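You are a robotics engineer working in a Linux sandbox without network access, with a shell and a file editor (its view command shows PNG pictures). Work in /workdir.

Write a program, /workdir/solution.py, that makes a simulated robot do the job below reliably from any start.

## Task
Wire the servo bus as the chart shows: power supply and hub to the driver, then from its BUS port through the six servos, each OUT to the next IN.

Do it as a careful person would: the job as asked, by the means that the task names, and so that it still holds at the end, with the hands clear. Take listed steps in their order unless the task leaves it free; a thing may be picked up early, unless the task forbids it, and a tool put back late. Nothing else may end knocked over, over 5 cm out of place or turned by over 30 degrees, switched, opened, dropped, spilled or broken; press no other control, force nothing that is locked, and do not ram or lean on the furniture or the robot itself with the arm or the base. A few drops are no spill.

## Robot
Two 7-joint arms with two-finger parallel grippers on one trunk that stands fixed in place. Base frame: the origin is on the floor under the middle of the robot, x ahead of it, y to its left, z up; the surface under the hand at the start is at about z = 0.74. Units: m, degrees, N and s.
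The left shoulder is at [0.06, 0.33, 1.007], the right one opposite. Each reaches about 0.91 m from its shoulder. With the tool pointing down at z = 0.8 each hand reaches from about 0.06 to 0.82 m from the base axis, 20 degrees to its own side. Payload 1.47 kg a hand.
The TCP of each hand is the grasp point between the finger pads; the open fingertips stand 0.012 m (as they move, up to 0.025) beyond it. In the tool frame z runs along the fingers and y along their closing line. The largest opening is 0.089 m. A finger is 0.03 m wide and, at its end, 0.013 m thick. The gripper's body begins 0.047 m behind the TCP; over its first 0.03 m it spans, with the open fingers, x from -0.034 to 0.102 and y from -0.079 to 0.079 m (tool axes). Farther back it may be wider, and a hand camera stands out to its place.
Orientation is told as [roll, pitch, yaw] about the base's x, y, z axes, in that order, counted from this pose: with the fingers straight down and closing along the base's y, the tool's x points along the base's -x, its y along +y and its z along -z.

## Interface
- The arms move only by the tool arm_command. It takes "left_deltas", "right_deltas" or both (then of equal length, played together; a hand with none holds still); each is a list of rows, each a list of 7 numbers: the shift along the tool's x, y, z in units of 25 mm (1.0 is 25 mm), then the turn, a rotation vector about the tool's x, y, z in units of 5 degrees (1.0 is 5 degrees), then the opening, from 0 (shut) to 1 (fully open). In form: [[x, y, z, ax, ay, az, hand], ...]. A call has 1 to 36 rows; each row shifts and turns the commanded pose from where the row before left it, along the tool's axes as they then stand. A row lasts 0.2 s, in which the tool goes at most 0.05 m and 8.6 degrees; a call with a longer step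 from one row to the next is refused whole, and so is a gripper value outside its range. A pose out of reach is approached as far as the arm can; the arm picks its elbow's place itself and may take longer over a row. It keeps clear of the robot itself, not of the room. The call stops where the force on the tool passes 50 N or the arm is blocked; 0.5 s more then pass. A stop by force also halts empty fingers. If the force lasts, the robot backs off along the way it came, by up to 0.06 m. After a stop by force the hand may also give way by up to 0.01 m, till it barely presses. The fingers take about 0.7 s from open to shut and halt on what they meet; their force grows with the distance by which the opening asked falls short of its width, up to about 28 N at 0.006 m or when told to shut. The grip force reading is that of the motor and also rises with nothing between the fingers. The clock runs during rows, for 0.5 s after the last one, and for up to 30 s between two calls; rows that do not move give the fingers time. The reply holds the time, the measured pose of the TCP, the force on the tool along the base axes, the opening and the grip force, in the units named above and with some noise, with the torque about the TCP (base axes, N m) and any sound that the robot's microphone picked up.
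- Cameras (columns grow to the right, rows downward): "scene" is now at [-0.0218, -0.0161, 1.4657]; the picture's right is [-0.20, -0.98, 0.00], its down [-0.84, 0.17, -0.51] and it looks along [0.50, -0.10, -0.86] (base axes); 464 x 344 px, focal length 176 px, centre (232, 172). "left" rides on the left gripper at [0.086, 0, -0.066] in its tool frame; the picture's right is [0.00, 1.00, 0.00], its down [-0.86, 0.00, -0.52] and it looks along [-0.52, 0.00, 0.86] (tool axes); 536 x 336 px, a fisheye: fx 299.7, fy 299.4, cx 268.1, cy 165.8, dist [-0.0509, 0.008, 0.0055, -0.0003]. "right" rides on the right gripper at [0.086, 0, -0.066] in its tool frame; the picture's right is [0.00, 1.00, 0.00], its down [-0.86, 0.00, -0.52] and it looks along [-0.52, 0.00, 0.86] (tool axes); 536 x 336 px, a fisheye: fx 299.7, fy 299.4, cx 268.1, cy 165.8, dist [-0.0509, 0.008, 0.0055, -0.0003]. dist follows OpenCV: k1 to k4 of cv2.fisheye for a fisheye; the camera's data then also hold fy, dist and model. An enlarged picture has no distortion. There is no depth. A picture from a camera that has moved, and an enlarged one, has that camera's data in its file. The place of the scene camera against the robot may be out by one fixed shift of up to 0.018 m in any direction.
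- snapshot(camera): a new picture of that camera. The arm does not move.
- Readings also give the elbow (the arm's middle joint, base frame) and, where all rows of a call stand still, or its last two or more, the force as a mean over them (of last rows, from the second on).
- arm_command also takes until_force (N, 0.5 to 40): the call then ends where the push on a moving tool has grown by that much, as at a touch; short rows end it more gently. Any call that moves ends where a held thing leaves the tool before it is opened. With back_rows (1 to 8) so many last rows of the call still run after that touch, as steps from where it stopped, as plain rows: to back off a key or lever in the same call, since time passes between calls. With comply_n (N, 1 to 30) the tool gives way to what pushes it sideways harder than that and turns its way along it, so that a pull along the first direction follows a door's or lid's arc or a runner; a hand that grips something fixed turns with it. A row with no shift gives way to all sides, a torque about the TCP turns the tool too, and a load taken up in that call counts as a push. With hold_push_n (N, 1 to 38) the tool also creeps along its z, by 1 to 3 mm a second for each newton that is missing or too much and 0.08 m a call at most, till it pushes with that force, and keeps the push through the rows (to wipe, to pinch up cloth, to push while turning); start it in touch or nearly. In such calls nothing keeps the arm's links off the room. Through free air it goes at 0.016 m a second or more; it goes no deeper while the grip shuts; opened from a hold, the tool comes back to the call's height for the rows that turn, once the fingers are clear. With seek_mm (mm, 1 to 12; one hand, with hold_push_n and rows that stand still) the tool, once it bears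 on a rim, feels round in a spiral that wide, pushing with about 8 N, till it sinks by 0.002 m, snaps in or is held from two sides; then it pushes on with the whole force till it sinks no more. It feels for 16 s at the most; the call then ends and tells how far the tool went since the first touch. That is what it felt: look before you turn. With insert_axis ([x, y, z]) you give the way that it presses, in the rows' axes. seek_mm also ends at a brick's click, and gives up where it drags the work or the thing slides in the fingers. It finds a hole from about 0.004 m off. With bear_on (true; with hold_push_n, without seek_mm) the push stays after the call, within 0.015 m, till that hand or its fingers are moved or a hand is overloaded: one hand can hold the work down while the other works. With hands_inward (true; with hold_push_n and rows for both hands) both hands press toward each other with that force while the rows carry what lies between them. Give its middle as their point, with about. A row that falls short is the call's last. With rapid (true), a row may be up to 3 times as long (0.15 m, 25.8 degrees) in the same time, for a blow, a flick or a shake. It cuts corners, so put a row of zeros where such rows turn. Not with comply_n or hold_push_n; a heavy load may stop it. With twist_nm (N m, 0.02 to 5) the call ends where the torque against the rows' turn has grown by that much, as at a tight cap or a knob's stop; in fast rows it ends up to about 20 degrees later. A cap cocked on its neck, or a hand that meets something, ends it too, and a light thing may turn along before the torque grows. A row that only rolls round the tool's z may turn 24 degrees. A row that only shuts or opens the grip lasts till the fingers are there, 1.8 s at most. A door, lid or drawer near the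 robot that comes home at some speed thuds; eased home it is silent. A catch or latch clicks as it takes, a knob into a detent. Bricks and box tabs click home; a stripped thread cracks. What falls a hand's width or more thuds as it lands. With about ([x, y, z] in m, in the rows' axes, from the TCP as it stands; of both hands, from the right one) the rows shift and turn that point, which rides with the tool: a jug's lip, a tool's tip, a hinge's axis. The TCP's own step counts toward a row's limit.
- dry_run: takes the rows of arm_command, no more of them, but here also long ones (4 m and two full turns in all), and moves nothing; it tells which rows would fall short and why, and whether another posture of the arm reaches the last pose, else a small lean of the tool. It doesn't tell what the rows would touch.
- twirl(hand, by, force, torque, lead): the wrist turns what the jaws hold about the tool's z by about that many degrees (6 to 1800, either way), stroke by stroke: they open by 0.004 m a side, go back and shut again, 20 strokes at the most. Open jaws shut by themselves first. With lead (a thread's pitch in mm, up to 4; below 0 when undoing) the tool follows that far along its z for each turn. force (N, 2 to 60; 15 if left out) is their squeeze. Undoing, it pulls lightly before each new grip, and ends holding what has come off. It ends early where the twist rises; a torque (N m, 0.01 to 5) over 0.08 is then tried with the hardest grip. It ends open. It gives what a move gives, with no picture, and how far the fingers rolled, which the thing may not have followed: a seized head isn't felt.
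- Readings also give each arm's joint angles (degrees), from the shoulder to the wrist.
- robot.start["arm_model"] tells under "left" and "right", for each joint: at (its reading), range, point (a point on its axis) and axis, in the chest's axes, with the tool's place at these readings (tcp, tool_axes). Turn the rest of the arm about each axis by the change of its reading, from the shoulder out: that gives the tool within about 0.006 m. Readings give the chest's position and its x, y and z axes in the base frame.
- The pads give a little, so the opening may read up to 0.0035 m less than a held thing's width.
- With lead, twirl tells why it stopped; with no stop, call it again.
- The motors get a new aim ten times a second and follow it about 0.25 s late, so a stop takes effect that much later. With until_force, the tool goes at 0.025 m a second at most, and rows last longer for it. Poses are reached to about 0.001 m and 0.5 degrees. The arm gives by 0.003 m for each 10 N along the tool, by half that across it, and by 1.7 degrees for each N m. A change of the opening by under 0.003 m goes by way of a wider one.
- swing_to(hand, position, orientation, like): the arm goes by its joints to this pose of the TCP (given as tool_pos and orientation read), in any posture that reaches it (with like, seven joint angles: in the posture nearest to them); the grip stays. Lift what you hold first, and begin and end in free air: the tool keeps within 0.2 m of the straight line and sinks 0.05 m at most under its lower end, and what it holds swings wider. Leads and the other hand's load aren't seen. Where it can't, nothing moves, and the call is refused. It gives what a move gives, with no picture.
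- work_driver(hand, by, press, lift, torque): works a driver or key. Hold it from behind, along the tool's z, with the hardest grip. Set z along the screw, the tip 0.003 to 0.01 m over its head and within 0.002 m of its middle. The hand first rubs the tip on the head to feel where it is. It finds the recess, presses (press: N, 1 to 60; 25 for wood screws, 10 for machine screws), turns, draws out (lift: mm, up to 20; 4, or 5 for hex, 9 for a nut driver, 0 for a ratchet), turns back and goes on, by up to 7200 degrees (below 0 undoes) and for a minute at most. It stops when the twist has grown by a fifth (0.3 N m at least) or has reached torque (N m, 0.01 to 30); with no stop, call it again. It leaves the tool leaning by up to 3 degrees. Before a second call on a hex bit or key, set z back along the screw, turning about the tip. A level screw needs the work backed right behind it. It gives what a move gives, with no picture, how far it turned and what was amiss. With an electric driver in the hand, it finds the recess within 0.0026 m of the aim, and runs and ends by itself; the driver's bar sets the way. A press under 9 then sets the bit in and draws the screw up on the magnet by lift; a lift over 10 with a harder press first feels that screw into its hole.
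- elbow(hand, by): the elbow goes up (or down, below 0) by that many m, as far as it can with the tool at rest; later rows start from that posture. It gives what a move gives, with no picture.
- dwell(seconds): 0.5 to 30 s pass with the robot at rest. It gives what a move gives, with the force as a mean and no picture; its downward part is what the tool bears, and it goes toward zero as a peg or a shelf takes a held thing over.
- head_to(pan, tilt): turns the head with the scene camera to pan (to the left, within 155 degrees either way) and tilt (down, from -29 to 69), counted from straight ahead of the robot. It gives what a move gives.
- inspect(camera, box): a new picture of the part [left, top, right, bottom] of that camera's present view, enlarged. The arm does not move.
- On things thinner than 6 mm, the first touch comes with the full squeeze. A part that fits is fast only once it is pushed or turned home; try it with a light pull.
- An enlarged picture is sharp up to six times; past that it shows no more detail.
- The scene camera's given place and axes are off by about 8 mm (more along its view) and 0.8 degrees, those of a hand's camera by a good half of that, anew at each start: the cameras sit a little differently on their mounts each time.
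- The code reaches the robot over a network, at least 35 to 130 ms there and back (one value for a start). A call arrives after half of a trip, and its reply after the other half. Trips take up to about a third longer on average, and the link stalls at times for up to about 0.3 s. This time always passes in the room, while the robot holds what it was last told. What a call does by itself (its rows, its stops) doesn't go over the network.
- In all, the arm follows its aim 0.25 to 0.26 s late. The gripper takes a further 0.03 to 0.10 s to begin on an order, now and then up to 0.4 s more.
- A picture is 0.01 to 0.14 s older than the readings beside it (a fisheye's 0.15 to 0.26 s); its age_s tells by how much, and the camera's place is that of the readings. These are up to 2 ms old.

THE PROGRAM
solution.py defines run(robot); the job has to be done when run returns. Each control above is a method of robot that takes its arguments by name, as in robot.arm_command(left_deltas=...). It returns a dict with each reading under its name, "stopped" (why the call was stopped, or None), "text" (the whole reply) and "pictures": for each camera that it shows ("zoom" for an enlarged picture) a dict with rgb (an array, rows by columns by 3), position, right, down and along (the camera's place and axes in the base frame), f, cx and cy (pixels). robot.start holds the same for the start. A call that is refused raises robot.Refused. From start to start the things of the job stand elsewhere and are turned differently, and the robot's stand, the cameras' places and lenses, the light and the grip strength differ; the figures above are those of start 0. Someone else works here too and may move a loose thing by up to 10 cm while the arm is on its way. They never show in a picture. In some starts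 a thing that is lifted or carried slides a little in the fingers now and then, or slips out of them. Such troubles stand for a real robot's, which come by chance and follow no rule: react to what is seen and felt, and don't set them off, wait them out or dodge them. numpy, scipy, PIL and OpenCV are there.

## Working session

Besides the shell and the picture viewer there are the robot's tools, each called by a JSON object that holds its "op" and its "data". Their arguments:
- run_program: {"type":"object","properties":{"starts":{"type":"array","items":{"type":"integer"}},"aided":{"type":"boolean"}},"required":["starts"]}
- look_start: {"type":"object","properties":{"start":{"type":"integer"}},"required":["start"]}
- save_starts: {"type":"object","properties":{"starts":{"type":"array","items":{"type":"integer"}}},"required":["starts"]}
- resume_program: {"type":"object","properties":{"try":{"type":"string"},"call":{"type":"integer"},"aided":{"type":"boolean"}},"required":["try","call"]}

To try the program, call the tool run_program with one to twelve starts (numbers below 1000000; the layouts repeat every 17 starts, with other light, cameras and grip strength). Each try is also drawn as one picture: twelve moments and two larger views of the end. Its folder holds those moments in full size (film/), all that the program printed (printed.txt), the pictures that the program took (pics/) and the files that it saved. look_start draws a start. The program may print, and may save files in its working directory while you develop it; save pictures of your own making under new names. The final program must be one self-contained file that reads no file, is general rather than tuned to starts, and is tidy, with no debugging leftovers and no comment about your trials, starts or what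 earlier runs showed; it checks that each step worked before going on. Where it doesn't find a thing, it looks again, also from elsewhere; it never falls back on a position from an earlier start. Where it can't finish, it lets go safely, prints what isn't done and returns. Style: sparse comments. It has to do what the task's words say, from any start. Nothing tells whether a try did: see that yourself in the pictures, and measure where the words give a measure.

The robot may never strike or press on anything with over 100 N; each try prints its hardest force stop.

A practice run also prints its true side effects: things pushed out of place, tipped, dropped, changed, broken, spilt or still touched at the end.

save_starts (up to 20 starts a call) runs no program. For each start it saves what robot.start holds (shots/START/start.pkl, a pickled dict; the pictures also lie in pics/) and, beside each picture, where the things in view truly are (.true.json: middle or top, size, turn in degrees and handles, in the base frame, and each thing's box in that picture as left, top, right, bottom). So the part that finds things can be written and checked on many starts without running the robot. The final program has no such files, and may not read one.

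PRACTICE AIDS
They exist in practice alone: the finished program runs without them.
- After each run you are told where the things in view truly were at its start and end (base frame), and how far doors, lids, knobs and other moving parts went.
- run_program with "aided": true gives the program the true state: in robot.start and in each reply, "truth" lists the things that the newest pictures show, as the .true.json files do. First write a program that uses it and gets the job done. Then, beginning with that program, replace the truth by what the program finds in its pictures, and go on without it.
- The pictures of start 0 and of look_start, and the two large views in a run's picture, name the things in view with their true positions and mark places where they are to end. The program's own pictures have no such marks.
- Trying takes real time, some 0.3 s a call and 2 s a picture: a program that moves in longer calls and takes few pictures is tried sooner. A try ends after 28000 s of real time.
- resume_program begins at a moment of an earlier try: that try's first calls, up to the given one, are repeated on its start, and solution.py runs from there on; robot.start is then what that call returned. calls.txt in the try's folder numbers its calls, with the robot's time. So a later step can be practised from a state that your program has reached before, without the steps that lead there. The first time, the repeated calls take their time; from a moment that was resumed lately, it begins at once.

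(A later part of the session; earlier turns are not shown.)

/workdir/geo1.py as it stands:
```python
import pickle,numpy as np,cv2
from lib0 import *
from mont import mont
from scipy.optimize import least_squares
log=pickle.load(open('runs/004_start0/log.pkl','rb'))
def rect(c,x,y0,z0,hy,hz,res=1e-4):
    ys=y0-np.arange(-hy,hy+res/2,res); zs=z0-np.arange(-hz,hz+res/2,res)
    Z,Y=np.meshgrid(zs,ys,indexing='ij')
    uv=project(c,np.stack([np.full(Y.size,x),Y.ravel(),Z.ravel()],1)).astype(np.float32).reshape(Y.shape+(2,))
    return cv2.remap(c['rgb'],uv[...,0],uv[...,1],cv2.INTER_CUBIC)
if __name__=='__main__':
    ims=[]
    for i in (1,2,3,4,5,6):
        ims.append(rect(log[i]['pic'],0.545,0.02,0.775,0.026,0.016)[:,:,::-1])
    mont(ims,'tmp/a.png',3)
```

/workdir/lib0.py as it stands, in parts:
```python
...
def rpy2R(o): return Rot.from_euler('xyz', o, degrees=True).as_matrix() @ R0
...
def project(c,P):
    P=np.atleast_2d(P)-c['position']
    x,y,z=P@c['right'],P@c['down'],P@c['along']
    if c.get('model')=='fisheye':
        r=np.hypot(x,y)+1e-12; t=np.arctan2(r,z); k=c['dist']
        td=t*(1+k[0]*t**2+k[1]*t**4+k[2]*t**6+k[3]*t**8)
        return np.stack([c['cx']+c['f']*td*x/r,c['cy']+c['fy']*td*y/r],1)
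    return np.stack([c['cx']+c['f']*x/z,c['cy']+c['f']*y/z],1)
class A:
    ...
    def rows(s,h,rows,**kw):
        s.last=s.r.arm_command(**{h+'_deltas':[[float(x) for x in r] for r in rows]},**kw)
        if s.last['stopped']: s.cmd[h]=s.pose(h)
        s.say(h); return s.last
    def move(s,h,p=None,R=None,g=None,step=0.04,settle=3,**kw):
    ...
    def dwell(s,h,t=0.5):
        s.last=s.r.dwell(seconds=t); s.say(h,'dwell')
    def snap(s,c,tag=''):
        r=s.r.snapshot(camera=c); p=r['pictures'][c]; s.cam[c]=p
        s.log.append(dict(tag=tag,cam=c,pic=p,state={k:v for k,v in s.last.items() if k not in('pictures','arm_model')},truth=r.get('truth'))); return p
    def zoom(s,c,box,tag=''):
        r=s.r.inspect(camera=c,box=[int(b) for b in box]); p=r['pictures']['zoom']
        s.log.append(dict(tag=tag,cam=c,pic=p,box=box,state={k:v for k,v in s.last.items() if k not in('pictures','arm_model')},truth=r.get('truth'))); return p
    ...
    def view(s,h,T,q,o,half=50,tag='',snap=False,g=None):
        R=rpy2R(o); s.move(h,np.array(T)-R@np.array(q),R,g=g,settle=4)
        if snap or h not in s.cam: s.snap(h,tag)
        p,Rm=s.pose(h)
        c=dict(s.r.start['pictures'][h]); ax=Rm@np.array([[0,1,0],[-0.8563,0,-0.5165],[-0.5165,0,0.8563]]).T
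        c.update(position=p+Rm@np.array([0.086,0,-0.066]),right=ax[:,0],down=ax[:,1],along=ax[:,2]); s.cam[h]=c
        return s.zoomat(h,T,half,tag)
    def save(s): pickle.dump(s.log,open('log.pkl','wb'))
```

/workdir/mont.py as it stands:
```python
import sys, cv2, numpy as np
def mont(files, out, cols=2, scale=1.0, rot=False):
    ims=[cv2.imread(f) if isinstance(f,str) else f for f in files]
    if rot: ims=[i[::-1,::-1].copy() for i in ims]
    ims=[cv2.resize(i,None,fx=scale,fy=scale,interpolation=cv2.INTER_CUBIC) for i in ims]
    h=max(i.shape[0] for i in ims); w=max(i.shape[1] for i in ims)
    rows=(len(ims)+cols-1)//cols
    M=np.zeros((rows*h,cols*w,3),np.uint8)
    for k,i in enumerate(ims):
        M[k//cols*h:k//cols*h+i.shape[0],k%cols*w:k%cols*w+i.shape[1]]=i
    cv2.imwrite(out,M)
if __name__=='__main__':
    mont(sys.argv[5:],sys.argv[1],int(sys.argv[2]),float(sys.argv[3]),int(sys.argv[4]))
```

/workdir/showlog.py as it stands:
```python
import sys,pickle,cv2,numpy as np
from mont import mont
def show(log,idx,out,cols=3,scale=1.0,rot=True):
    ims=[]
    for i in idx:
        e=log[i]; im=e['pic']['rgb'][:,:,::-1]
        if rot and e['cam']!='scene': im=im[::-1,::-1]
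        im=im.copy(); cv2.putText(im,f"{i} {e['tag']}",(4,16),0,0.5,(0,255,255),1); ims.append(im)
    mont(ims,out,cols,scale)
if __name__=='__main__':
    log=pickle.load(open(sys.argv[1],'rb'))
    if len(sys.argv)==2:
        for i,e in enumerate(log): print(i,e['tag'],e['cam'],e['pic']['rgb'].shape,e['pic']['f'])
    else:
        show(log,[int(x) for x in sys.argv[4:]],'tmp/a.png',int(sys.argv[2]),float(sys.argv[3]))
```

View /workdir/tmp/a.png

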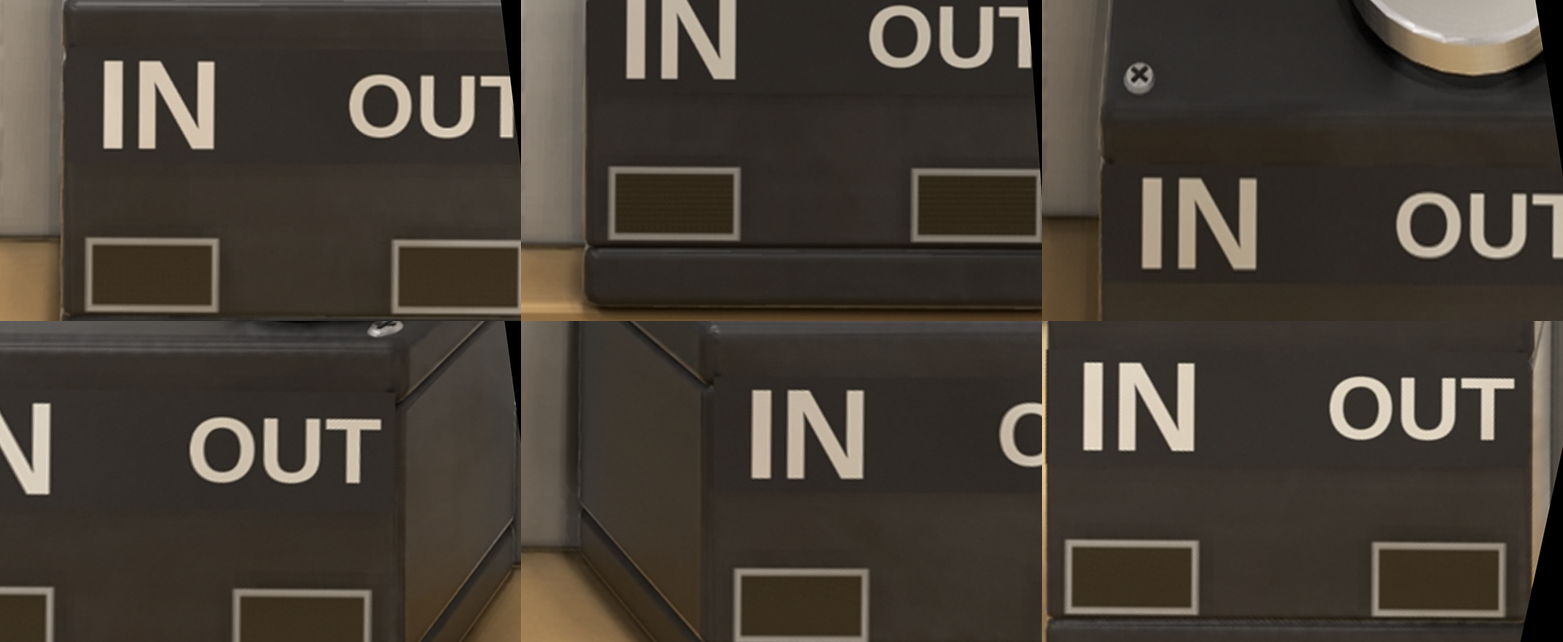

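```bash
cd /workdir; cat > geo2.py <<'EOF'
from geo1 import *
from scipy.ndimage import map_coordinates
def corrected(e,he):
    c=dict(e['pic']); h=e['cam']; Rt=rpy2R(e['state'][h+'_orientation'])
    Q=Rot.from_rotvec(Rt@he[3:6]).as_matrix()
    c['position']=c['position']+Rt@he[:3]
    for k in('right','down','along'): c[k]=Q@c[k]
    return c
def templ(w,h,res,round_=False,t=0.0006):
    ny=int((w/2+0.0012)/res); nz=int((h/2+0.0012)/res)
    Z,Y=np.mgrid[-nz:nz+1,-ny:ny+1]*res
    d=np.hypot(Y,Z)-w/2 if round_ else np.maximum(abs(Y)-w/2,abs(Z)-h/2)
    s=t*0.6; T=(1-(d/s)**2)*np.exp(-d**2/2/s**2)
    T=T-T.mean(); return (T/np.abs(T).sum()).astype(np.float32)
def find(c,x,y0,z0,w,h,hy,hz,round_=False,res=1e-4):
    im=rect(c,x,y0,z0,hy+w/2+0.0013,hz+h/2+0.0013,res).min(2).astype(np.float32)
    T=templ(w,h,res,round_)
    S=cv2.matchTemplate(im,T,cv2.TM_CCOEFF_NORMED)
    i,j=np.unravel_index(S[1:-1,1:-1].argmax(),(S.shape[0]-2,S.shape[1]-2)); i+=1;j+=1
    di=(S[i-1,j]-S[i+1,j])/2/(S[i-1,j]-2*S[i,j]+S[i+1,j]); dj=(S[i,j-1]-S[i,j+1])/2/(S[i,j-1]-2*S[i,j]+S[i,j+1])
    return np.array([x,y0+hy+w/2+0.0013-(j+dj+T.shape[1]//2)*res,z0+hz+h/2+0.0013-(i+di+T.shape[0]//2)*res]),S[i,j]
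if __name__=='__main__':
  for ids,y0 in (((1,2,3,4,5,6,7,8,9),0.02),(range(33,40),-0.17)):
    he=np.zeros(6); P=np.array([[0.528,y0+0.014,0.768],[0.528,y0-0.014,0.768]]); w,h=0.0114,0.0062
    for it in range(4):
        obs=[]
        for i in ids:
            c=corrected(log[i],he)
            for k in range(2):
                p,s=find(c,*P[k],w,h,0.012 if it<2 else 0.002,0.012 if it<2 else 0.002)
                if it==3: print(i,k,p.round(5),round(s,2))
                if s>0.5: obs.append((i,k,project(c,p)[0]))
        def res(v):
            return np.concatenate([(project(corrected(log[i],v[:6]),v[6+3*k:9+3*k])[0]-uv)/log[i]['pic']['f']*0.18*1000 for i,k,uv in obs]+[v[:3]/0.005*0.1,v[3:6]/0.008*0.1])
        r=least_squares(res,np.r_[he,P.ravel()],x_scale=1e-3,loss='soft_l1',f_scale=0.2); he=r.x[:6]; P=r.x[6:].reshape(2,3)
        print(len(obs),'he',(he[:3]*1000).round(2),np.degrees(he[3:]).round(3),P.round(5).tolist(),'rms',r.fun.std())
        best=max((np.mean([find(corrected(log[i],he),*P[k],ww,hh,0.001,0.001)[1] for i,k,_ in obs[:4]]),ww,hh) for ww in np.arange(0.0105,0.0126,0.0001) for hh in np.arange(0.0055,0.0072,0.0001)) if it in(1,2) else (0,w,h)
        _,w,h=best; print(best)
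    print(np.sqrt(np.diag(np.linalg.inv(r.jac.T@r.jac)))*0.08*1000)
    np.save(f"tmp/he_{log[ids[0]]['cam']}.npy",he)
EOF
time python3 geo2.py
```

```text
18 he [ 4.58 -0.84 -4.79] [0.138 0.069 0.392] [[0.52377, 0.02875, 0.77452], [0.5236, 0.00075, 0.77433]] rms 0.07728107683596118
(0, 0.0114, 0.0062)
18 he [ 4.61 -0.82 -4.84] [0.151 0.071 0.384] [[0.52377, 0.02875, 0.77453], [0.5236, 0.00074, 0.77434]] rms 0.07663466837946355
(np.float32(0.86768204), np.float64(0.011499999999999995), np.float64(0.0062000000000000015))
18 he [ 4.61 -0.83 -4.84] [0.15  0.072 0.383] [[0.52377, 0.02875, 0.77452], [0.5236, 0.00074, 0.77434]] rms 0.07643231822507021
(np.float32(0.8676965), np.float64(0.011499999999999995), np.float64(0.0062000000000000015))
1 0 [0.52377 0.02876 0.77433] 0.88
1 1 [5.2360e-01 7.1000e-04 7.7413e-01] 0.86
2 0 [0.52377 0.02865 0.77464] 0.87
2 1 [5.2360e-01 6.8000e-04 7.7442e-01] 0.86
3 0 [0.52377 0.02878 0.77458] 0.87
3 1 [5.2360e-01 7.5000e-04 7.7439e-01] 0.85
4 0 [0.52377 0.02873 0.77464] 0.86
4 1 [5.236e-01 7.100e-04 7.744e-01] 0.87
5 0 [0.52377 0.02868 0.77443] 0.88
5 1 [5.236e-01 7.500e-04 7.743e-01] 0.71
6 0 [0.52377 0.02881 0.77457] 0.86
6 1 [0.5236  0.00079 0.77436] 0.88
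7 0 [0.52377 0.02879 0.77441] 0.87
7 1 [0.5236  0.0008  0.77426] 0.86
8 0 [0.52377 0.02865 0.77445] 0.83
8 1 [5.2360e-01 7.6000e-04 7.7424e-01] 0.88
9 0 [0.52377 0.02881 0.77463] 0.85
9 1 [0.5236  0.00084 0.77454] 0.85
18 he [ 4.61 -0.83 -4.84] [0.15  0.072 0.384] [[0.52377, 0.02875, 0.77452], [0.5236, 0.00074, 0.77434]] rms 0.07643431475598086
(0, np.float64(0.011499999999999995), np.float64(0.0062000000000000015))
[1.23901576 0.86219701 1.22383303 3.43446516 3.10267863 4.49949975
 0.15610531 0.11277897 0.13541768 0.16097932 0.21855541 0.16124743]
0 he [0. 0. 0.] [0. 0. 0.] [[0.528, -0.156, 0.768], [0.528, -0.184, 0.768]] rms 0.0
(0, 0.0114, 0.0062)
0 he [0. 0. 0.] [0. 0. 0.] [[0.528, -0.156, 0.768], [0.528, -0.184, 0.768]] rms 0.0
(np.float64(nan), np.float64(0.0105), np.float64(0.0055))
0 he [0. 0. 0.] [0. 0. 0.] [[0.528, -0.156, 0.768], [0.528, -0.184, 0.768]] rms 0.0
(np.float64(nan), np.float64(0.0105), np.float64(0.0055))
33 0 [ 0.528   -0.16885  0.76783] 0.31
33 1 [ 0.528   -0.18287  0.76776] 0.37
34 0 [ 0.528   -0.16897  0.76897] 0.29
34 1 [ 0.528   -0.18291  0.7689 ] 0.37
35 0 [ 0.528   -0.18996  0.76981] 0.18
35 1 [ 0.528   -0.18054  0.76981] 0.31
36 0 [ 0.528   -0.15407  0.76903] 0.15
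36 1 [ 0.528   -0.18305  0.769  ] 0.16
37 0 [ 0.528   -0.15797  0.76672] 0.15
37 1 [ 0.528   -0.17778  0.76786] 0.2
38 0 [ 0.528   -0.15577  0.76697] 0.26
38 1 [ 0.528   -0.18237  0.76689] 0.35
39 0 [ 0.528   -0.15262  0.76816] 0.37
39 1 [ 0.528   -0.18156  0.76809] 0.43
0 he [0. 0. 0.] [0. 0. 0.] [[0.528, -0.156, 0.768], [0.528, -0.184, 0.768]] rms 0.0
(0, np.float64(0.0105), np.float64(0.0055))
numpy/_core/fromnumeric.py:3860: RuntimeWarning: Mean of empty slice.
  return _methods._mean(a, axis=axis, dtype=dtype,
numpy/_core/_methods.py:144: RuntimeWarning: invalid value encountered in scalar divide
  ret = ret.dtype.type(ret / rcount)
Traceback (most recent call last):
  File "/workdir/geo2.py", line 39, in <module>
    print(np.sqrt(np.diag(np.linalg.inv(r.jac.T@r.jac)))*0.08*1000)
                          ~~~~~~~~~~~~~^^^^^^^^^^^^^^^
numpy.linalg.LinAlgError: Singular matrix

real	0m15.530s
user	0m15.342s
sys	0m0.557s
```

```bash
cd /workdir; cat > geo3.py <<'EOF'
from geo2 import *
heL=np.load('tmp/he_left.npy')
for i in range(10,20):
    c=corrected(log[i],heL); y=float(log[i]['tag'][3:])
    out=[]
    for nm,w,h,r in (('servo',0.0115,0.0062,False),('usb',0.014,0.0064,False),('dc',0.0075,0.0075,True)):
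        p,s=find(c,0.5237,y,0.7744,w,h,0.025,0.005,r); out.append((nm,p[1:].round(4).tolist(),round(float(s),2)))
    print(i,y,out)
for i in list(range(33,44)):
    c=corrected(log[i],np.zeros(6)); y=-0.165 if i<40 else float(log[i]['tag'][3:])
    p,s=find(c,0.5237,y,0.7744,0.0115,0.0062,0.035,0.015); print(i,p.round(4),s)
EOF
time python3 geo3.py
```

```text
10 0.09 [('servo', [0.0948, 0.7746], 0.77), ('usb', [0.0936, 0.7746], 0.57), ('dc', [0.0821, 0.7695], 0.19)]
11 0.09 [('servo', [0.0947, 0.7745], 0.73), ('usb', [0.0959, 0.7745], 0.54), ('dc', [0.0854, 0.7735], 0.18)]
12 0.125 [('servo', [0.1357, 0.7748], 0.65), ('usb', [0.1345, 0.7748], 0.77), ('dc', [0.1379, 0.7745], 0.18)]
13 0.125 [('servo', [0.1359, 0.7744], 0.63), ('usb', [0.1346, 0.7744], 0.74), ('dc', [0.1382, 0.7748], 0.18)]
14 0.16 [('servo', [0.1359, 0.7743], 0.6), ('usb', [0.1311, 0.7743], 0.61), ('dc', [0.1746, 0.7747], 0.63)]
15 0.16 [('servo', [0.1359, 0.7743], 0.58), ('usb', [0.1403, 0.7743], 0.56), ('dc', [0.1748, 0.7747], 0.58)]
16 0.222 [('servo', [0.2385, 0.7747], 0.53), ('usb', [0.2397, 0.7747], 0.62), ('dc', [0.2291, 0.7739], 0.18)]
17 0.222 [('servo', [0.2412, 0.7748], 0.55), ('usb', [0.2399, 0.7747], 0.63), ('dc', [0.2294, 0.7737], 0.18)]
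18 0.292 [('servo', [0.2926, 0.7703], 0.19), ('usb', [0.316, 0.7748], 0.19), ('dc', [0.3131, 0.7775], 0.14)]
19 0.292 [('servo', [0.3166, 0.7747], 0.14), ('usb', [0.3163, 0.7748], 0.19), ('dc', [0.3134, 0.7718], 0.13)]
33 [ 0.5237 -0.1492  0.7761] 0.5413022
34 [ 0.5237 -0.1491  0.7759] 0.4816501
35 [ 0.5237 -0.1778  0.769 ] 0.46587044
36 [ 0.5237 -0.1512  0.7806] 0.44840458
37 [ 0.5237 -0.1485  0.7765] 0.51284903
38 [ 0.5237 -0.1785  0.775 ] 0.49534506
39 [ 0.5237 -0.1492  0.7827] 0.46758217
40 [ 0.5237 -0.0613  0.7752] 0.46938375
41 [ 0.5237 -0.2658  0.776 ] 0.47179303
42 [ 0.5237 -0.352   0.7758] 0.46971905
43 [ 0.5237 -0.467   0.7694] 0.24990147
real	0m2.305s
user	0m2.936s
sys	0m0.436s
```

```bash
cd /workdir; cat > geo4.py <<'EOF'
from geo2 import *
D={'servo':[0.0115,0.0062,False],'usb':[0.0138,0.0062,False],'dc':[0.0072,0.0072,True]}
ports=[('dc',0.3197),('usb',0.2397),('dc',0.1747),('usb',0.1347),('servo',0.0947)]
for k in range(6): ports+=[('servo',0.0287-0.09*k),('servo',0.0007-0.09*k)]
P=np.array([[0.5237,y,0.7745] for _,y in ports])
he={'left':np.load('tmp/he_left.npy'),'right':np.zeros(6)}
ids=list(range(1,20))+list(range(33,44))
for it in range(3):
    obs=[]
    for i in ids:
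        c=corrected(log[i],he[log[i]['cam']])
        for k,(t,_) in enumerate(ports):
            uv=project(c,P[k])[0]
            if not(50<uv[0]<486 and 30<uv[1]<506): continue
            w,h,r=D[t]; rr=0.009 if it==0 else 0.002
            p,s=find(c,*P[k],w,h,rr,rr,r)
            if s>0.42: obs.append((i,k,project(c,p)[0],s))
    def res(v):
        H={'left':v[:6],'right':v[6:12]}
        Q=np.c_[np.full(len(P),v[12]),v[14:],np.full(len(P),v[13])]
        return np.concatenate([(project(corrected(log[i],H[log[i]['cam']]),Q[k])[0]-uv)/log[i]['pic']['f']*0.18*1000 for i,k,uv,s in obs]+[v[:12]/0.005*0.1,(v[14:]-[y for _,y in ports])*10])
    r=least_squares(res,np.r_[he['left'],he['right'],P[0,0],P[0,2],P[:,1]],x_scale=1e-3,loss='soft_l1',f_scale=0.2); v=r.x
    he={'left':v[:6],'right':v[6:12]}; P=np.c_[np.full(len(P),v[12]),v[14:],np.full(len(P),v[13])]
    print(len(obs),[((h[:3]*1000).round(2),np.degrees(h[3:]).round(3)) for h in he.values()],v[12:].round(5),r.fun.std())
    if it==1:
      for t in D:
        oo=[(i,k) for i,k,_,s in obs if ports[k][0]==t][:3]
        w,h,rd=D[t]
        best=max((np.mean([find(corrected(log[i],he[log[i]['cam']]),*P[k],w+a,h+(a if rd else b),0.001,0.001,rd)[1] for i,k in oo]),w+a,h+(a if rd else b)) for a in np.arange(-8,9)*1e-4 for b in (np.arange(-5,6)*1e-4 if not rd else [0]))
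        print(t,best); D[t][:2]=best[1:]
for (i,k,uv,s),e in zip(obs,r.fun.reshape(-1)[:2*len(obs)].reshape(-1,2)): print(i,k,round(float(s),2),e.round(2),end=' | ')
print(np.sqrt(np.diag(np.linalg.inv(r.jac.T@r.jac)))[:14]*0.08*1000)
pickle.dump(he,open('tmp/he0.pkl','wb'))
EOF
time python3 geo4.py
```

```text
47 [(array([ 4.06, -1.51, -5.4 ]), array([ 0.326,  0.21 , -0.084])), (array([-12.39,   2.54,  19.07]), array([ 0.29 , -1.216,  0.14 ]))] [ 5.2381e-01  7.7484e-01  3.1979e-01  2.3975e-01  1.7465e-01  1.3455e-01
  9.4620e-02  2.8660e-02  6.7000e-04 -6.0680e-02 -8.6990e-02 -1.5069e-01
 -1.7634e-01 -2.4130e-01 -2.6596e-01 -3.3130e-01 -3.5373e-01 -4.2130e-01
 -4.4930e-01] 1.2196500968234587
37 [(array([ 4.39, -1.79, -4.74]), array([ 0.265,  0.165, -0.146])), (array([-9.19,  3.6 , 11.82]), array([ 0.107, -0.065,  0.264]))] [ 5.2372e-01  7.7425e-01  3.1979e-01  2.3974e-01  1.7464e-01  1.3454e-01
  9.4620e-02  2.8660e-02  6.8000e-04 -5.9890e-02 -8.9300e-02 -1.4781e-01
 -1.7572e-01 -2.4130e-01 -2.6930e-01 -3.3130e-01 -3.5930e-01 -4.2130e-01
 -4.4930e-01] 0.11801024536262601
servo (np.float32(0.87517995), np.float64(0.0115), np.float64(0.0060999999999999995))
usb (np.float32(0.7768164), np.float64(0.014), np.float64(0.0063))
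dc (np.float32(0.77976185), np.float64(0.0072), np.float64(0.0072))
43 [(array([ 4.52, -1.8 , -4.75]), array([ 0.261,  0.159, -0.151])), (array([-12.54,   3.02,  13.64]), array([0.227, 0.381, 0.016]))] [ 5.2369e-01  7.7419e-01  3.1981e-01  2.3976e-01  1.7465e-01  1.3456e-01
  9.4620e-02  2.8670e-02  6.7000e-04 -6.0130e-02 -8.7110e-02 -1.4870e-01
 -1.7577e-01 -2.4130e-01 -2.6930e-01 -3.3130e-01 -3.5930e-01 -4.2130e-01
 -4.4930e-01] 0.09677818217468437
1 5 0.89 [-0.01  0.12] | 1 6 0.86 [0.01 0.14] | 2 5 0.87 [ 0.07 -0.18] | 3 5 0.89 [-0.02 -0.02] | 3 6 0.86 [ 0.01 -0.  ] | 4 5 0.87 [ 0.04 -0.09] | 4 6 0.88 [ 0.09 -0.02] | 5 5 0.88 [ 0.02 -0.02] | 6 5 0.88 [-0.19 -0.01] | 6 6 0.88 [-0.17  0.02] | 7 5 0.88 [0.01 0.02] | 7 6 0.87 [-0.02  0.02] | 8 5 0.86 [0.01 0.1 ] | 8 6 0.89 [0.02 0.16] | 9 5 0.85 [ 0.03 -0.27] | 9 6 0.85 [ 0.   -0.27] | 10 4 0.76 [-0.12  0.04] | 11 4 0.72 [-0.    0.03] | 12 3 0.79 [ 0.06 -0.11] | 12 4 0.75 [ 0.1  -0.04] | 13 3 0.75 [0.02 0.16] | 13 4 0.72 [0.02 0.16] | 14 2 0.78 [0.04 0.  ] | 14 3 0.79 [0.03 0.07] | 15 2 0.71 [-0.04 -0.07] | 15 3 0.73 [-0.1  -0.05] | 16 1 0.64 [0.06 0.05] | 17 1 0.66 [-0.07 -0.07] | 18 0 0.85 [0.06 0.01] | 19 0 0.85 [-0.05 -0.03] | 33 10 0.87 [ 0.09 -0.12] | 34 10 0.86 [0.15 0.01] | 35 9 0.82 [-0.07  0.05] | 35 10 0.88 [-0.12  0.02] | 36 9 0.89 [0.15 0.05] | 36 10 0.89 [0.03 0.15] | 37 10 0.84 [-0.05 -0.34] | 38 9 0.84 [ 0.07 -0.12] | 38 10 0.84 [ 0.07 -0.17] | 39 9 0.88 [-0.18  0.09] | 39 10 0.88 [-0.22  0.13] | 40 7 0.85 [-0.    0.07] | 40 8 0.86 [-0.  0.] | [0.38565114 0.3759718  0.39368888 1.56475396 2.20080198 1.41362793
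 0.77577944 0.55436741 0.75530344 2.67641709 3.61852084 2.53652762
 0.05287335 0.09460598]
real	0m13.401s
user	0m13.257s
sys	0m0.320s
```

```bash
cd /workdir; cat > geo5.py <<'EOF'
from geo2 import *
he=pickle.load(open('tmp/he0.pkl','rb'))['right']
ids=range(33,40)
P=np.array([[0.5237,-0.1487,0.7742],[0.5237,-0.1758,0.7742]])
for it in range(3):
    obs=[]
    for i in ids:
        c=corrected(log[i],he)
        for k in range(2):
            uv=project(c,P[k])[0]
            if not(50<uv[0]<486 and 30<uv[1]<506): continue
            p,s=find(c,*P[k],0.0115,0.0062,0.003,0.003)
            if s>0.5: obs.append((i,k,project(c,p)[0],s))
    def res(v):
        return np.concatenate([(project(corrected(log[i],v[:6]),v[6+3*k:9+3*k])[0]-uv)/log[i]['pic']['f']*0.18*1000 for i,k,uv,s in obs]+[v[:3]/0.02*0.1,v[3:6]/0.008*0.1])
    r=least_squares(res,np.r_[he,P.ravel()],x_scale=1e-3); he=r.x[:6]; P=r.x[6:].reshape(2,3)
    print(len(obs),'he',(he[:3]*1000).round(2),np.degrees(he[3:]).round(3),P.round(5).tolist(),'rms',r.fun.std(),[round(float(o[3]),2) for o in obs])
print(r.fun.round(2))
print(np.sqrt(np.diag(np.linalg.inv(r.jac.T@r.jac)))[:14]*0.08*1000)
for i in (32,33,0,1): print({k:v for k,v in log[i]['pic'].items() if k!='rgb'},log[i].get('box'),log[i]['state'][log[i]['cam']+'_tool_pos'],log[i]['state'][log[i]['cam']+'_orientation'])
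EOF
time python3 geo5.py; python3 showlog.py runs/004_start0/log.pkl 2 1.5 0 32
```

```text
11 he [-9.39  2.05 12.1 ] [ 0.709  0.153 -0.927] [[0.52285, -0.14839, 0.77349], [0.52331, -0.17597, 0.77381]] rms 0.07410838241687719 [0.73, 0.74, 0.73, 0.77, 0.77, 0.74, 0.69, 0.7, 0.68, 0.74, 0.74]
11 he [-9.31  2.09 11.95] [ 0.701  0.17  -0.907] [[0.52285, -0.14836, 0.7735], [0.52329, -0.17596, 0.77382]] rms 0.07294658475955747 [0.82, 0.82, 0.78, 0.83, 0.83, 0.81, 0.78, 0.78, 0.79, 0.83, 0.83]
11 he [-9.3   2.08 11.94] [ 0.699  0.17  -0.906] [[0.52285, -0.14836, 0.7735], [0.52329, -0.17596, 0.77382]] rms 0.07290096556059072 [0.83, 0.82, 0.78, 0.83, 0.84, 0.82, 0.78, 0.78, 0.79, 0.83, 0.83]
[ 0.05 -0.12  0.08  0.07  0.01  0.03  0.01  0.07  0.   -0.01 -0.02  0.1
 -0.   -0.13  0.01 -0.06 -0.05 -0.04 -0.04  0.02 -0.05  0.07 -0.05  0.01
  0.06  0.15  0.04 -0.2 ]
[2.07816155 0.85168682 2.26247818 4.282302   4.28037705 4.83855224
 0.28720484 0.45046072 0.16137617 0.2702106  0.11388745 0.12475695]
{'position': array([ 0.362 , -0.175 ,  0.8548]), 'right': array([-1.6e-03,  1.0e+00,  8.0e-04]), 'down': array([6.279e-01, 4.000e-04, 7.783e-01]), 'along': array([ 0.7783,  0.0018, -0.6279]), 'f': 299.7, 'cx': 268.1, 'cy': 165.8, 'fy': 299.4, 'dist': array([-0.0509,  0.008 ,  0.0055, -0.0003]), 'model': 'fisheye', 'age_s': 0.183} None [0.4663, -0.1748, 0.8223] [0.1, -20.0, 0.0]
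{'position': array([ 0.362 , -0.175 ,  0.8548]), 'right': array([-1.7e-03,  1.0e+00,  8.0e-04]), 'down': array([6.279e-01, 5.000e-04, 7.783e-01]), 'along': array([ 0.7783,  0.0019, -0.6279]), 'f': 1447.4, 'cx': 273.6, 'cy': -122.2, 'age_s': 0.18} [np.float64(217.60016796450464), np.float64(191.92905757377463), np.float64(317.60016796450464), np.float64(291.9290575737746)] [0.4663, -0.1748, 0.8223] [0.1, -20.0, 0.0]
{'position': array([0.3658, 0.0302, 0.858 ]), 'right': array([-3.1e-03,  1.0e+00, -6.0e-04]), 'down': array([0.6302, 0.0024, 0.7764]), 'along': array([ 0.7764,  0.002 , -0.6302]), 'f': 299.7, 'cx': 268.1, 'cy': 165.8, 'fy': 299.4, 'dist': array([-0.0509,  0.008 ,  0.0055, -0.0003]), 'model': 'fisheye', 'age_s': 0.2} None [0.4692, 0.0307, 0.8243] [0.0, -19.8, 0.1]
{'position': array([0.3658, 0.0302, 0.8581]), 'right': array([-3.1e-03,  1.0e+00, -5.0e-04]), 'down': array([0.6302, 0.0023, 0.7764]), 'along': array([ 0.7764,  0.002 , -0.6302]), 'f': 1459.8, 'cx': 279.3, 'cy': -104.2, 'age_s': 0.206} [np.float64(216.8093345055645), np.float64(187.73703044968806), np.float64(316.8093345055645), np.float64(287.73703044968806)] [0.4692, 0.0307, 0.8243] [0.0, -19.8, 0.1]
real	0m1.231s
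user	0m1.174s
sys	0m0.194s
```

View /workdir/tmp/a.png

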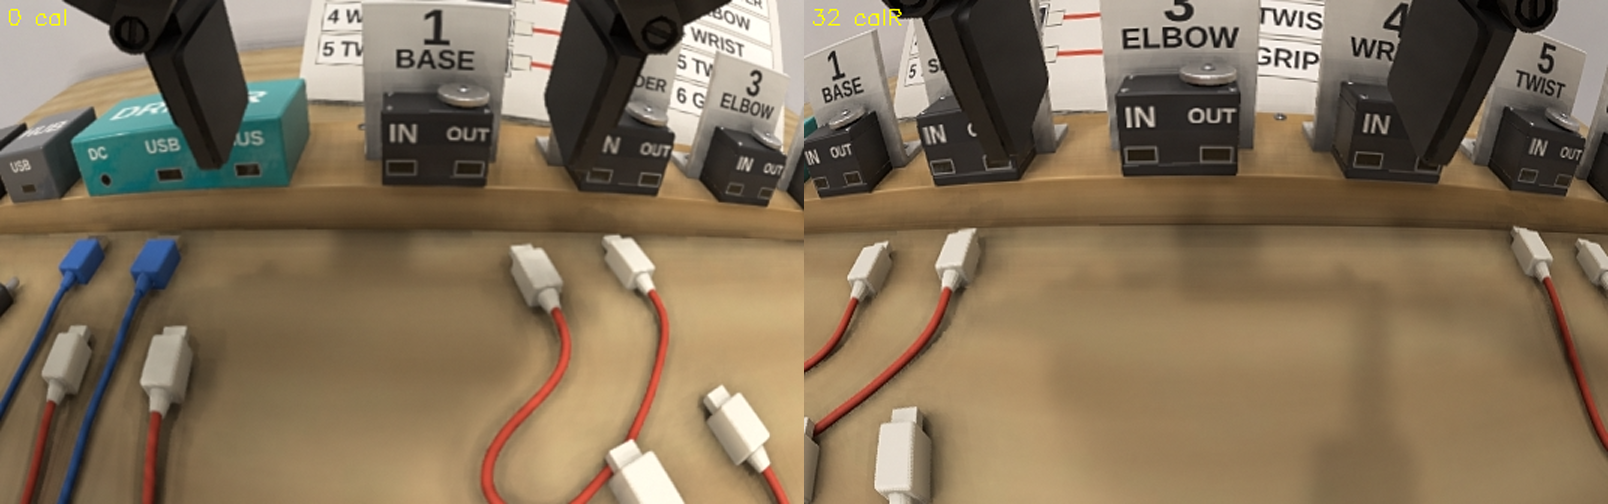

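```bash
cd /workdir; cat > t1.py <<'EOF'
from geo2 import *
ims=[]
for i in (20,22,23,26,28,30):
    im=log[i]['pic']['rgb'].astype(np.float32)+2
    L=np.log(im); br=L[...,2]-L[...,0]; br-=np.median(br)
    ims.append(log[i]['pic']['rgb'][::-1,::-1,::-1].copy())
    ims.append(cv2.cvtColor(np.clip(128+br*200,0,255).astype(np.uint8)[::-1,::-1].copy(),cv2.COLOR_GRAY2BGR))
mont(ims,'tmp/a.png',4,0.75)
EOF
python3 t1.py
```

```text
(no output)
```

View /workdir/tmp/a.png

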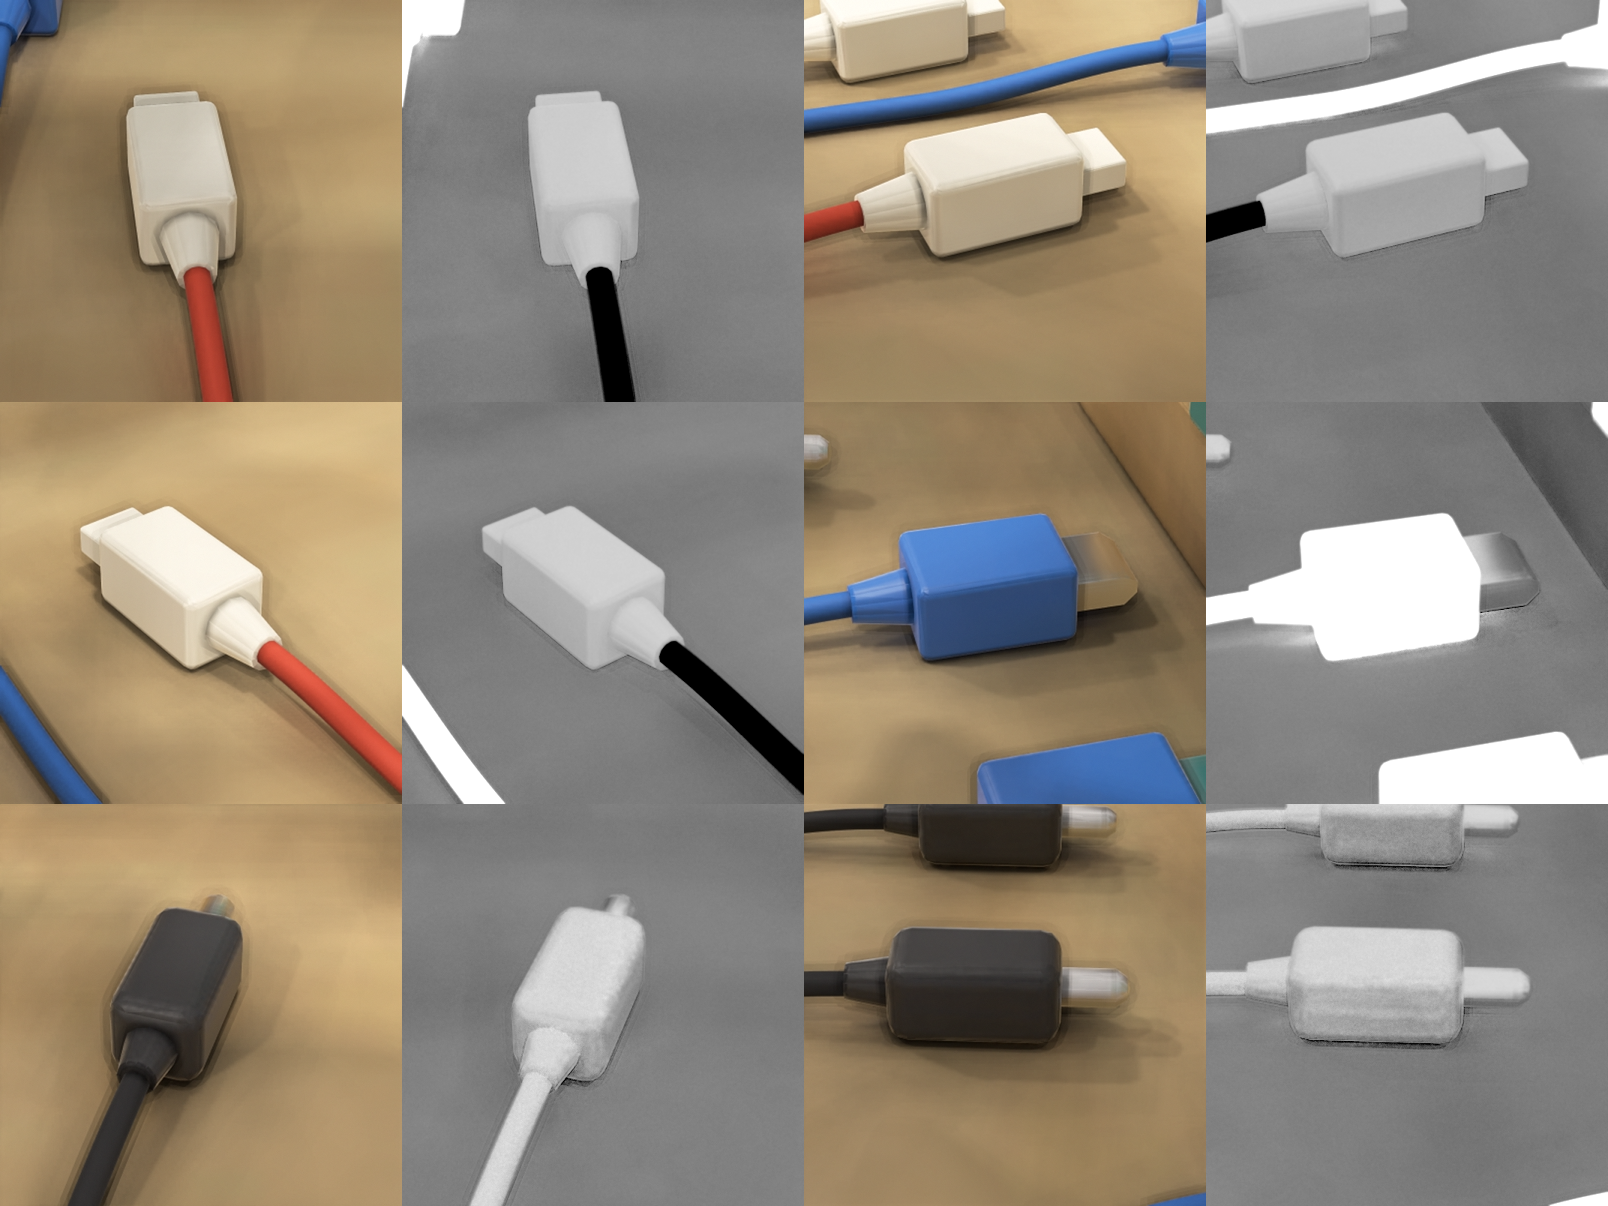

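```bash
cd /workdir; cat > geo6.py <<'EOF'
from geo2 import *
from scipy.ndimage import distance_transform_edt as edt
from scipy.spatial import ConvexHull
he=pickle.load(open('tmp/he0.pkl','rb'))['left']
i_=np.arange(120)+0.5; ph=np.arccos(1-2*i_/120); th=np.pi*(1+5**.5)*i_
SPH=np.vstack([np.c_[np.cos(th)*np.sin(ph),np.sin(th)*np.sin(ph),np.cos(ph)],np.eye(3),-np.eye(3)])
def box(c,s,r):
    pts=[]
    for sx in(-1,1):
        for sy in(-1,1):
            for sz in(-1,1):
                sg=np.array([sx,sy,sz]); d=SPH[(SPH*sg>=0).all(1)]
                pts.append(np.array(c)+sg*(np.array(s)/2-r)+r*d)
    return np.vstack(pts)
def cone(x0,r0,x1,r1):
    a=np.linspace(0,2*np.pi,24,endpoint=False)
    return np.vstack([np.c_[np.full(24,x),r*np.cos(a),r*np.sin(a)] for x,r in((x0,r0),(x1,r1))])
def parts(v,kind):
    L,W,H,r,Ln,Wn,Hn,Lc,r0,r1=v*1e-3
    return [box([0,0,0],[L,W,H],r),box([L/2+Ln/2-0.001,0,0],[Ln+0.002,Wn,Hn],0.0002 if kind!='dc' else 0.0022),cone(-L/2,r0,-L/2-Lc,r1)]
def hulls(c,pose,pp):
    R=Rot.from_rotvec(pose[3:]).as_matrix()
    out=[]
    for p in pp:
        uv=project(c,p@R.T+pose[:3]); out.append(uv[ConvexHull(uv).vertices])
    return out
def sdpoly(h,q):
    a=h; b=np.roll(h,-1,0); e=b-a; d=q[:,None]-a
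    t=np.clip((d*e).sum(2)/((e*e).sum(1)+1e-12),0,1); dist=np.linalg.norm(d-t[...,None]*e,axis=2).min(1)
    ins=((e[:,0]*d[...,1]-e[:,1]*d[...,0])>0).all(1)
    return np.where(ins,-dist,dist)
for kind,ids,p0,yaw,v0,thr in (('servo',range(20,24),[0.437,0.108,0.746],7,[22,13,12,1,7,10,5,8,3.5,2.5],0.17),('usb',range(24,28),[0.493,0.185,0.746],-1,[22,16,12,1,9,12,4.5,8,3.5,2.5],0.8),('dc',range(28,32),[0.459,0.233,0.7465],-17,[22,13,13,2,9,5.5,5.5,8,3.5,2.5],0.17)):
    cs=[corrected(log[i],he) for i in ids]; pose=np.r_[p0,0,0,np.radians(yaw)]; v=np.array(v0,float)
    for it,gate in enumerate((25,12,6,4,3)):
        Q=[]
        for c in cs:
            L=np.log(c['rgb'].astype(np.float32)+2); br=L[...,2]-L[...,0]; br-=np.median(br)
            br=cv2.GaussianBlur(br,(0,0),0.7)
            m=cv2.resize(br,None,fx=3,fy=3,interpolation=cv2.INTER_LINEAR)>thr
            q=np.vstack([k[:,0] for k in cv2.findContours(m.astype(np.uint8),cv2.RETR_LIST,cv2.CHAIN_APPROX_NONE)[0]])[::9]/3-1/3
            d=np.min([sdpoly(h,q) for h in hulls(c,pose,parts(v,kind))],0); Q.append(q[abs(d)<gate])
        def res(x):
            vv=v0 if it==0 else x[6:]
            pp=parts(np.array(vv,float),kind)
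            return np.concatenate([np.min([sdpoly(h,q) for h in hulls(c,x[:6]*[1e-3,1e-3,1e-3,.1,.1,.1],pp)],0) for c,q in zip(cs,Q)]+[(x[6:]-v0)*0.5])
        r=least_squares(res,np.r_[pose/[1e-3,1e-3,1e-3,.1,.1,.1],v],loss='cauchy',f_scale=gate/4,diff_step=None,max_nfev=15)
        pose=r.x[:6]*[1e-3,1e-3,1e-3,.1,.1,.1]; v=r.x[6:]
    print(kind,pose[:3].round(5),np.degrees(pose[3:]).round(2),v.round(2),np.median(abs(r.fun)))
    ims=[]
    for c in cs:
        im=c['rgb'][:,:,::-1].copy()
        for h in hulls(c,pose,parts(v,kind)): cv2.polylines(im,[(h*16).astype(np.int32)],True,(0,255,0),1,cv2.LINE_AA,4)
        ims.append(im)
    mont(ims,f'tmp/fit_{kind}.png',4,0.75)
mont([f'tmp/fit_{k}.png' for k in('servo','usb','dc')],'tmp/a.png',1)
EOF
time python3 geo6.py
```

```text
servo [0.43871 0.10847 0.74637] [ 0.89 -0.1   7.42] [22.43 13.03 12.1   2.01  6.67  9.5   3.79  7.11  3.87  2.67] 0.48912238028463234
usb [0.49407 0.18504 0.74629] [-0.52 -0.13 -0.67] [21.62 15.75 11.86  1.33  9.    4.69  4.16  9.47  3.82  2.25] 0.3590353988809928
dc [0.45876 0.23307 0.74745] [  5.6   -0.97 -17.  ] [21.5  12.1  11.14  2.09  9.81  4.53  4.05  9.69  3.27  2.12] 0.6113758370076486
real	0m42.451s
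user	0m55.375s
sys	0m0.546s
```

View /workdir/tmp/a.png

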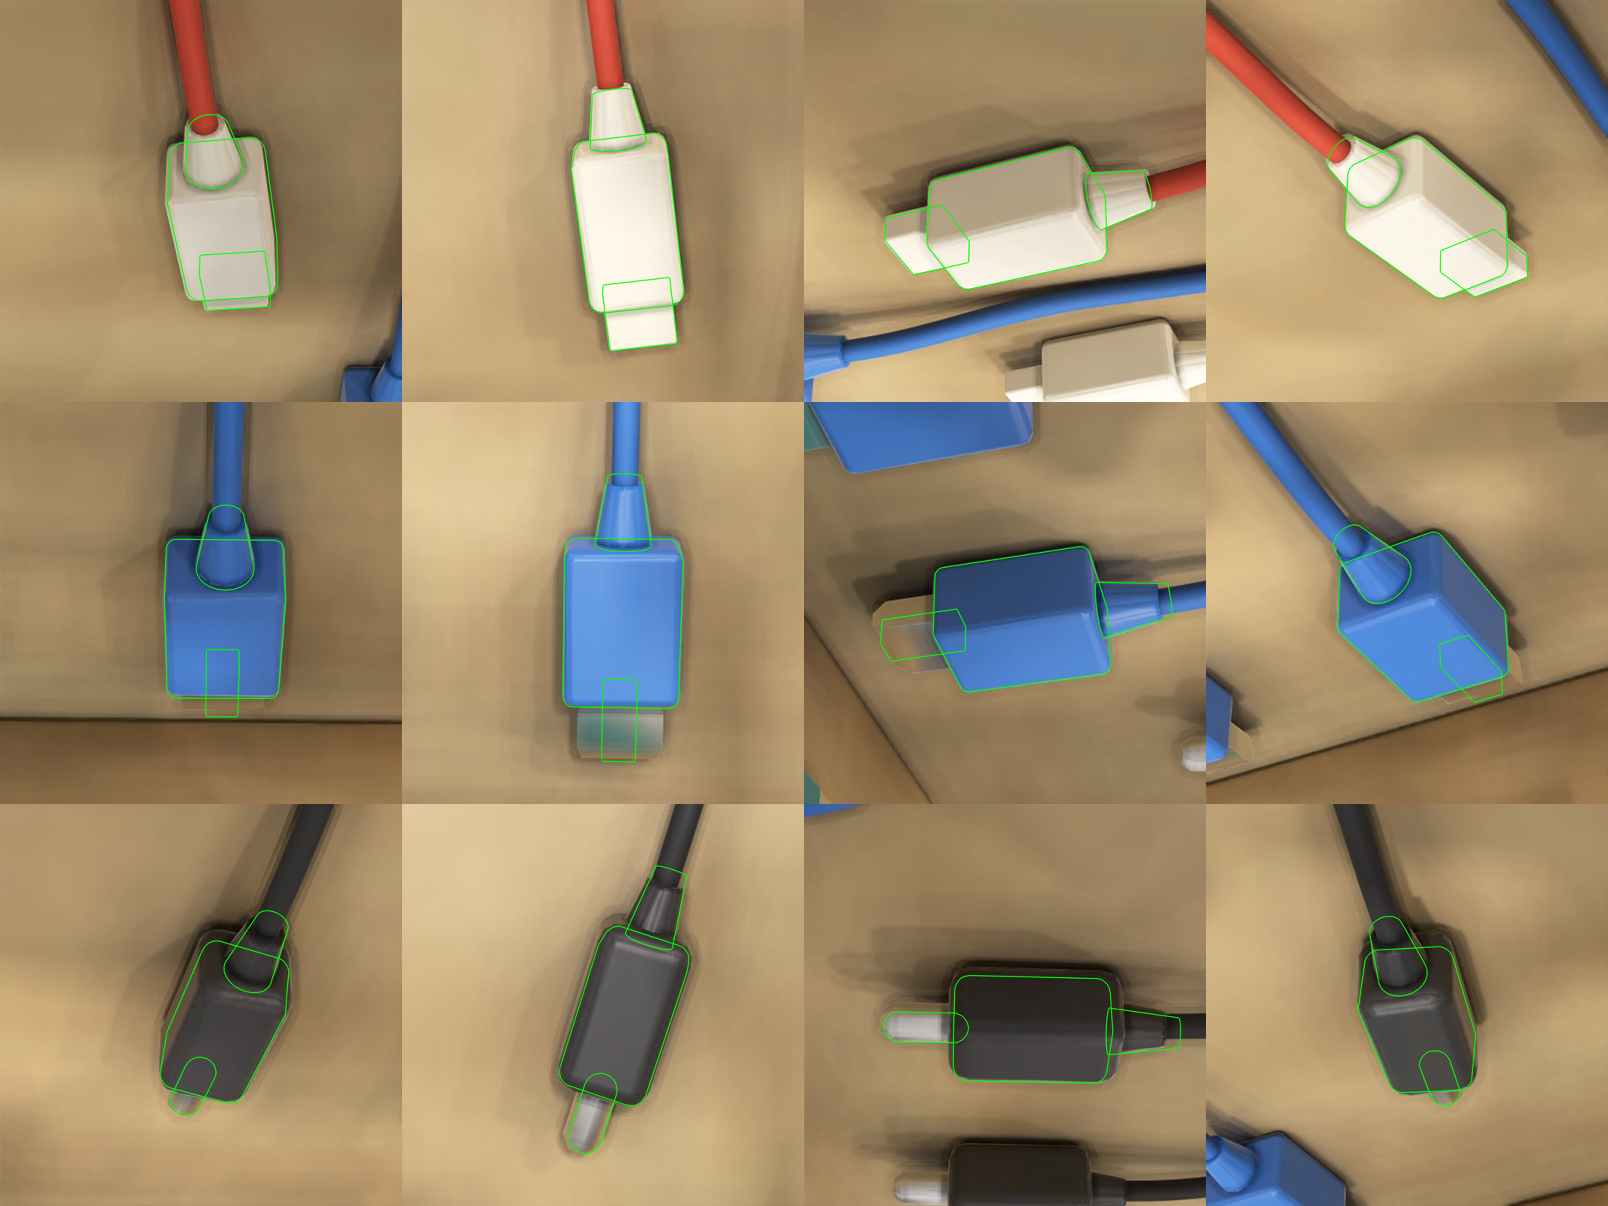

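```bash
cd /workdir; python3 - <<'EOF'
s=open('lib0.py').read()
s=s.replace("    def save(s)","""    def fine(s,h,p,R,n=3,**kw):
        s.move(h,p,R,**kw)
        for i in range(n):
            p0,Rc=s.pose(h)
            if np.linalg.norm(p0-p)<0.0003 and np.degrees(Rot.from_matrix(Rc.T@R).magnitude())<0.25: break
            s.move(h,p,R,settle=2)
    def shift(s,h,d,n=1,settle=2,**kw):
        R=s.pose(h)[1]; g=s.g[h]
        return s.rows(h,[[*(R.T@np.array(d)/n/0.025),0,0,0,g]]*n+[[0]*6+[g]]*settle,**kw)
    def grip(s,h,w,n=2):
        s.g[h]=w/0.089; return s.rows(h,[[0]*6+[s.g[h]]]*n)
    def inhand(s,h,tag=''):
        return s.zoom(h,[268-50,255-50,268+50,255+50],tag)
    def save(s)""")
open('lib0.py','w').write(s)
EOF
cat lib0.py > solution.py; cat >> solution.py <<'EOF'
def grasp(a,h,c,yaw,w=0.026):
    R=rpy2R([0,0,yaw]); ax=-R[:,0]
    p=np.array(c)-0.007*ax; p[2]=0.7665
    a.fine(h,p+[0,0,0.03],R,g=w/0.089)
    a.snap(h,'above')
    a.shift(h,[0,0,-0.03],3,until_force=5)
    a.grip(h,0,3)
    a.inhand(h,'gripped')
    a.shift(h,[0,0,0.035],3)
    a.snap(h,'lifted'); a.inhand(h,'lifted')
def run(robot):
    a=A(robot); L='left'
    a.move('right',[0.35,-0.45,1.1],rpy2R([0,0,0]))
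    for w in (0.013,0.026):
        a.fine(L,[0.42,0.36,0.775],rpy2R([0,0,0]),g=w/0.089)
        a.shift(L,[0,0,-0.02],20,until_force=3)
        a.dwell(L)
    a.move(L,[0.42,0.36,0.80],rpy2R([0,0,0]))
    grasp(a,L,[0.473,0.2793,0.7465],-17)
    port=np.array([0.5237,0.3198,0.7742])
    p=port+[-0.010-0.011-0.007-0.003,0,0.7665-0.7465]
    a.fine(L,p,rpy2R([0,0,0]))
    a.snap(L,'pre'); a.inhand(L,'pre')
    for i in range(16):
        r=a.shift(L,[0.001,0,0],1,settle=3)
        if np.linalg.norm(r['left_ft_force'])>25: break
    a.inhand(L,'in')
    for i in range(3):
        r=a.shift(L,[-0.0007,0,0],1,settle=3)
    a.grip(L,0.019,3)
    a.shift(L,[0,0,0.05],3)
    a.view(L,[0.47,0.27,0.75],[0,0,0.14],[0,10,0],100,'after',snap=True,g=1)
    a.save()
EOF
```

```text
(no output)
```

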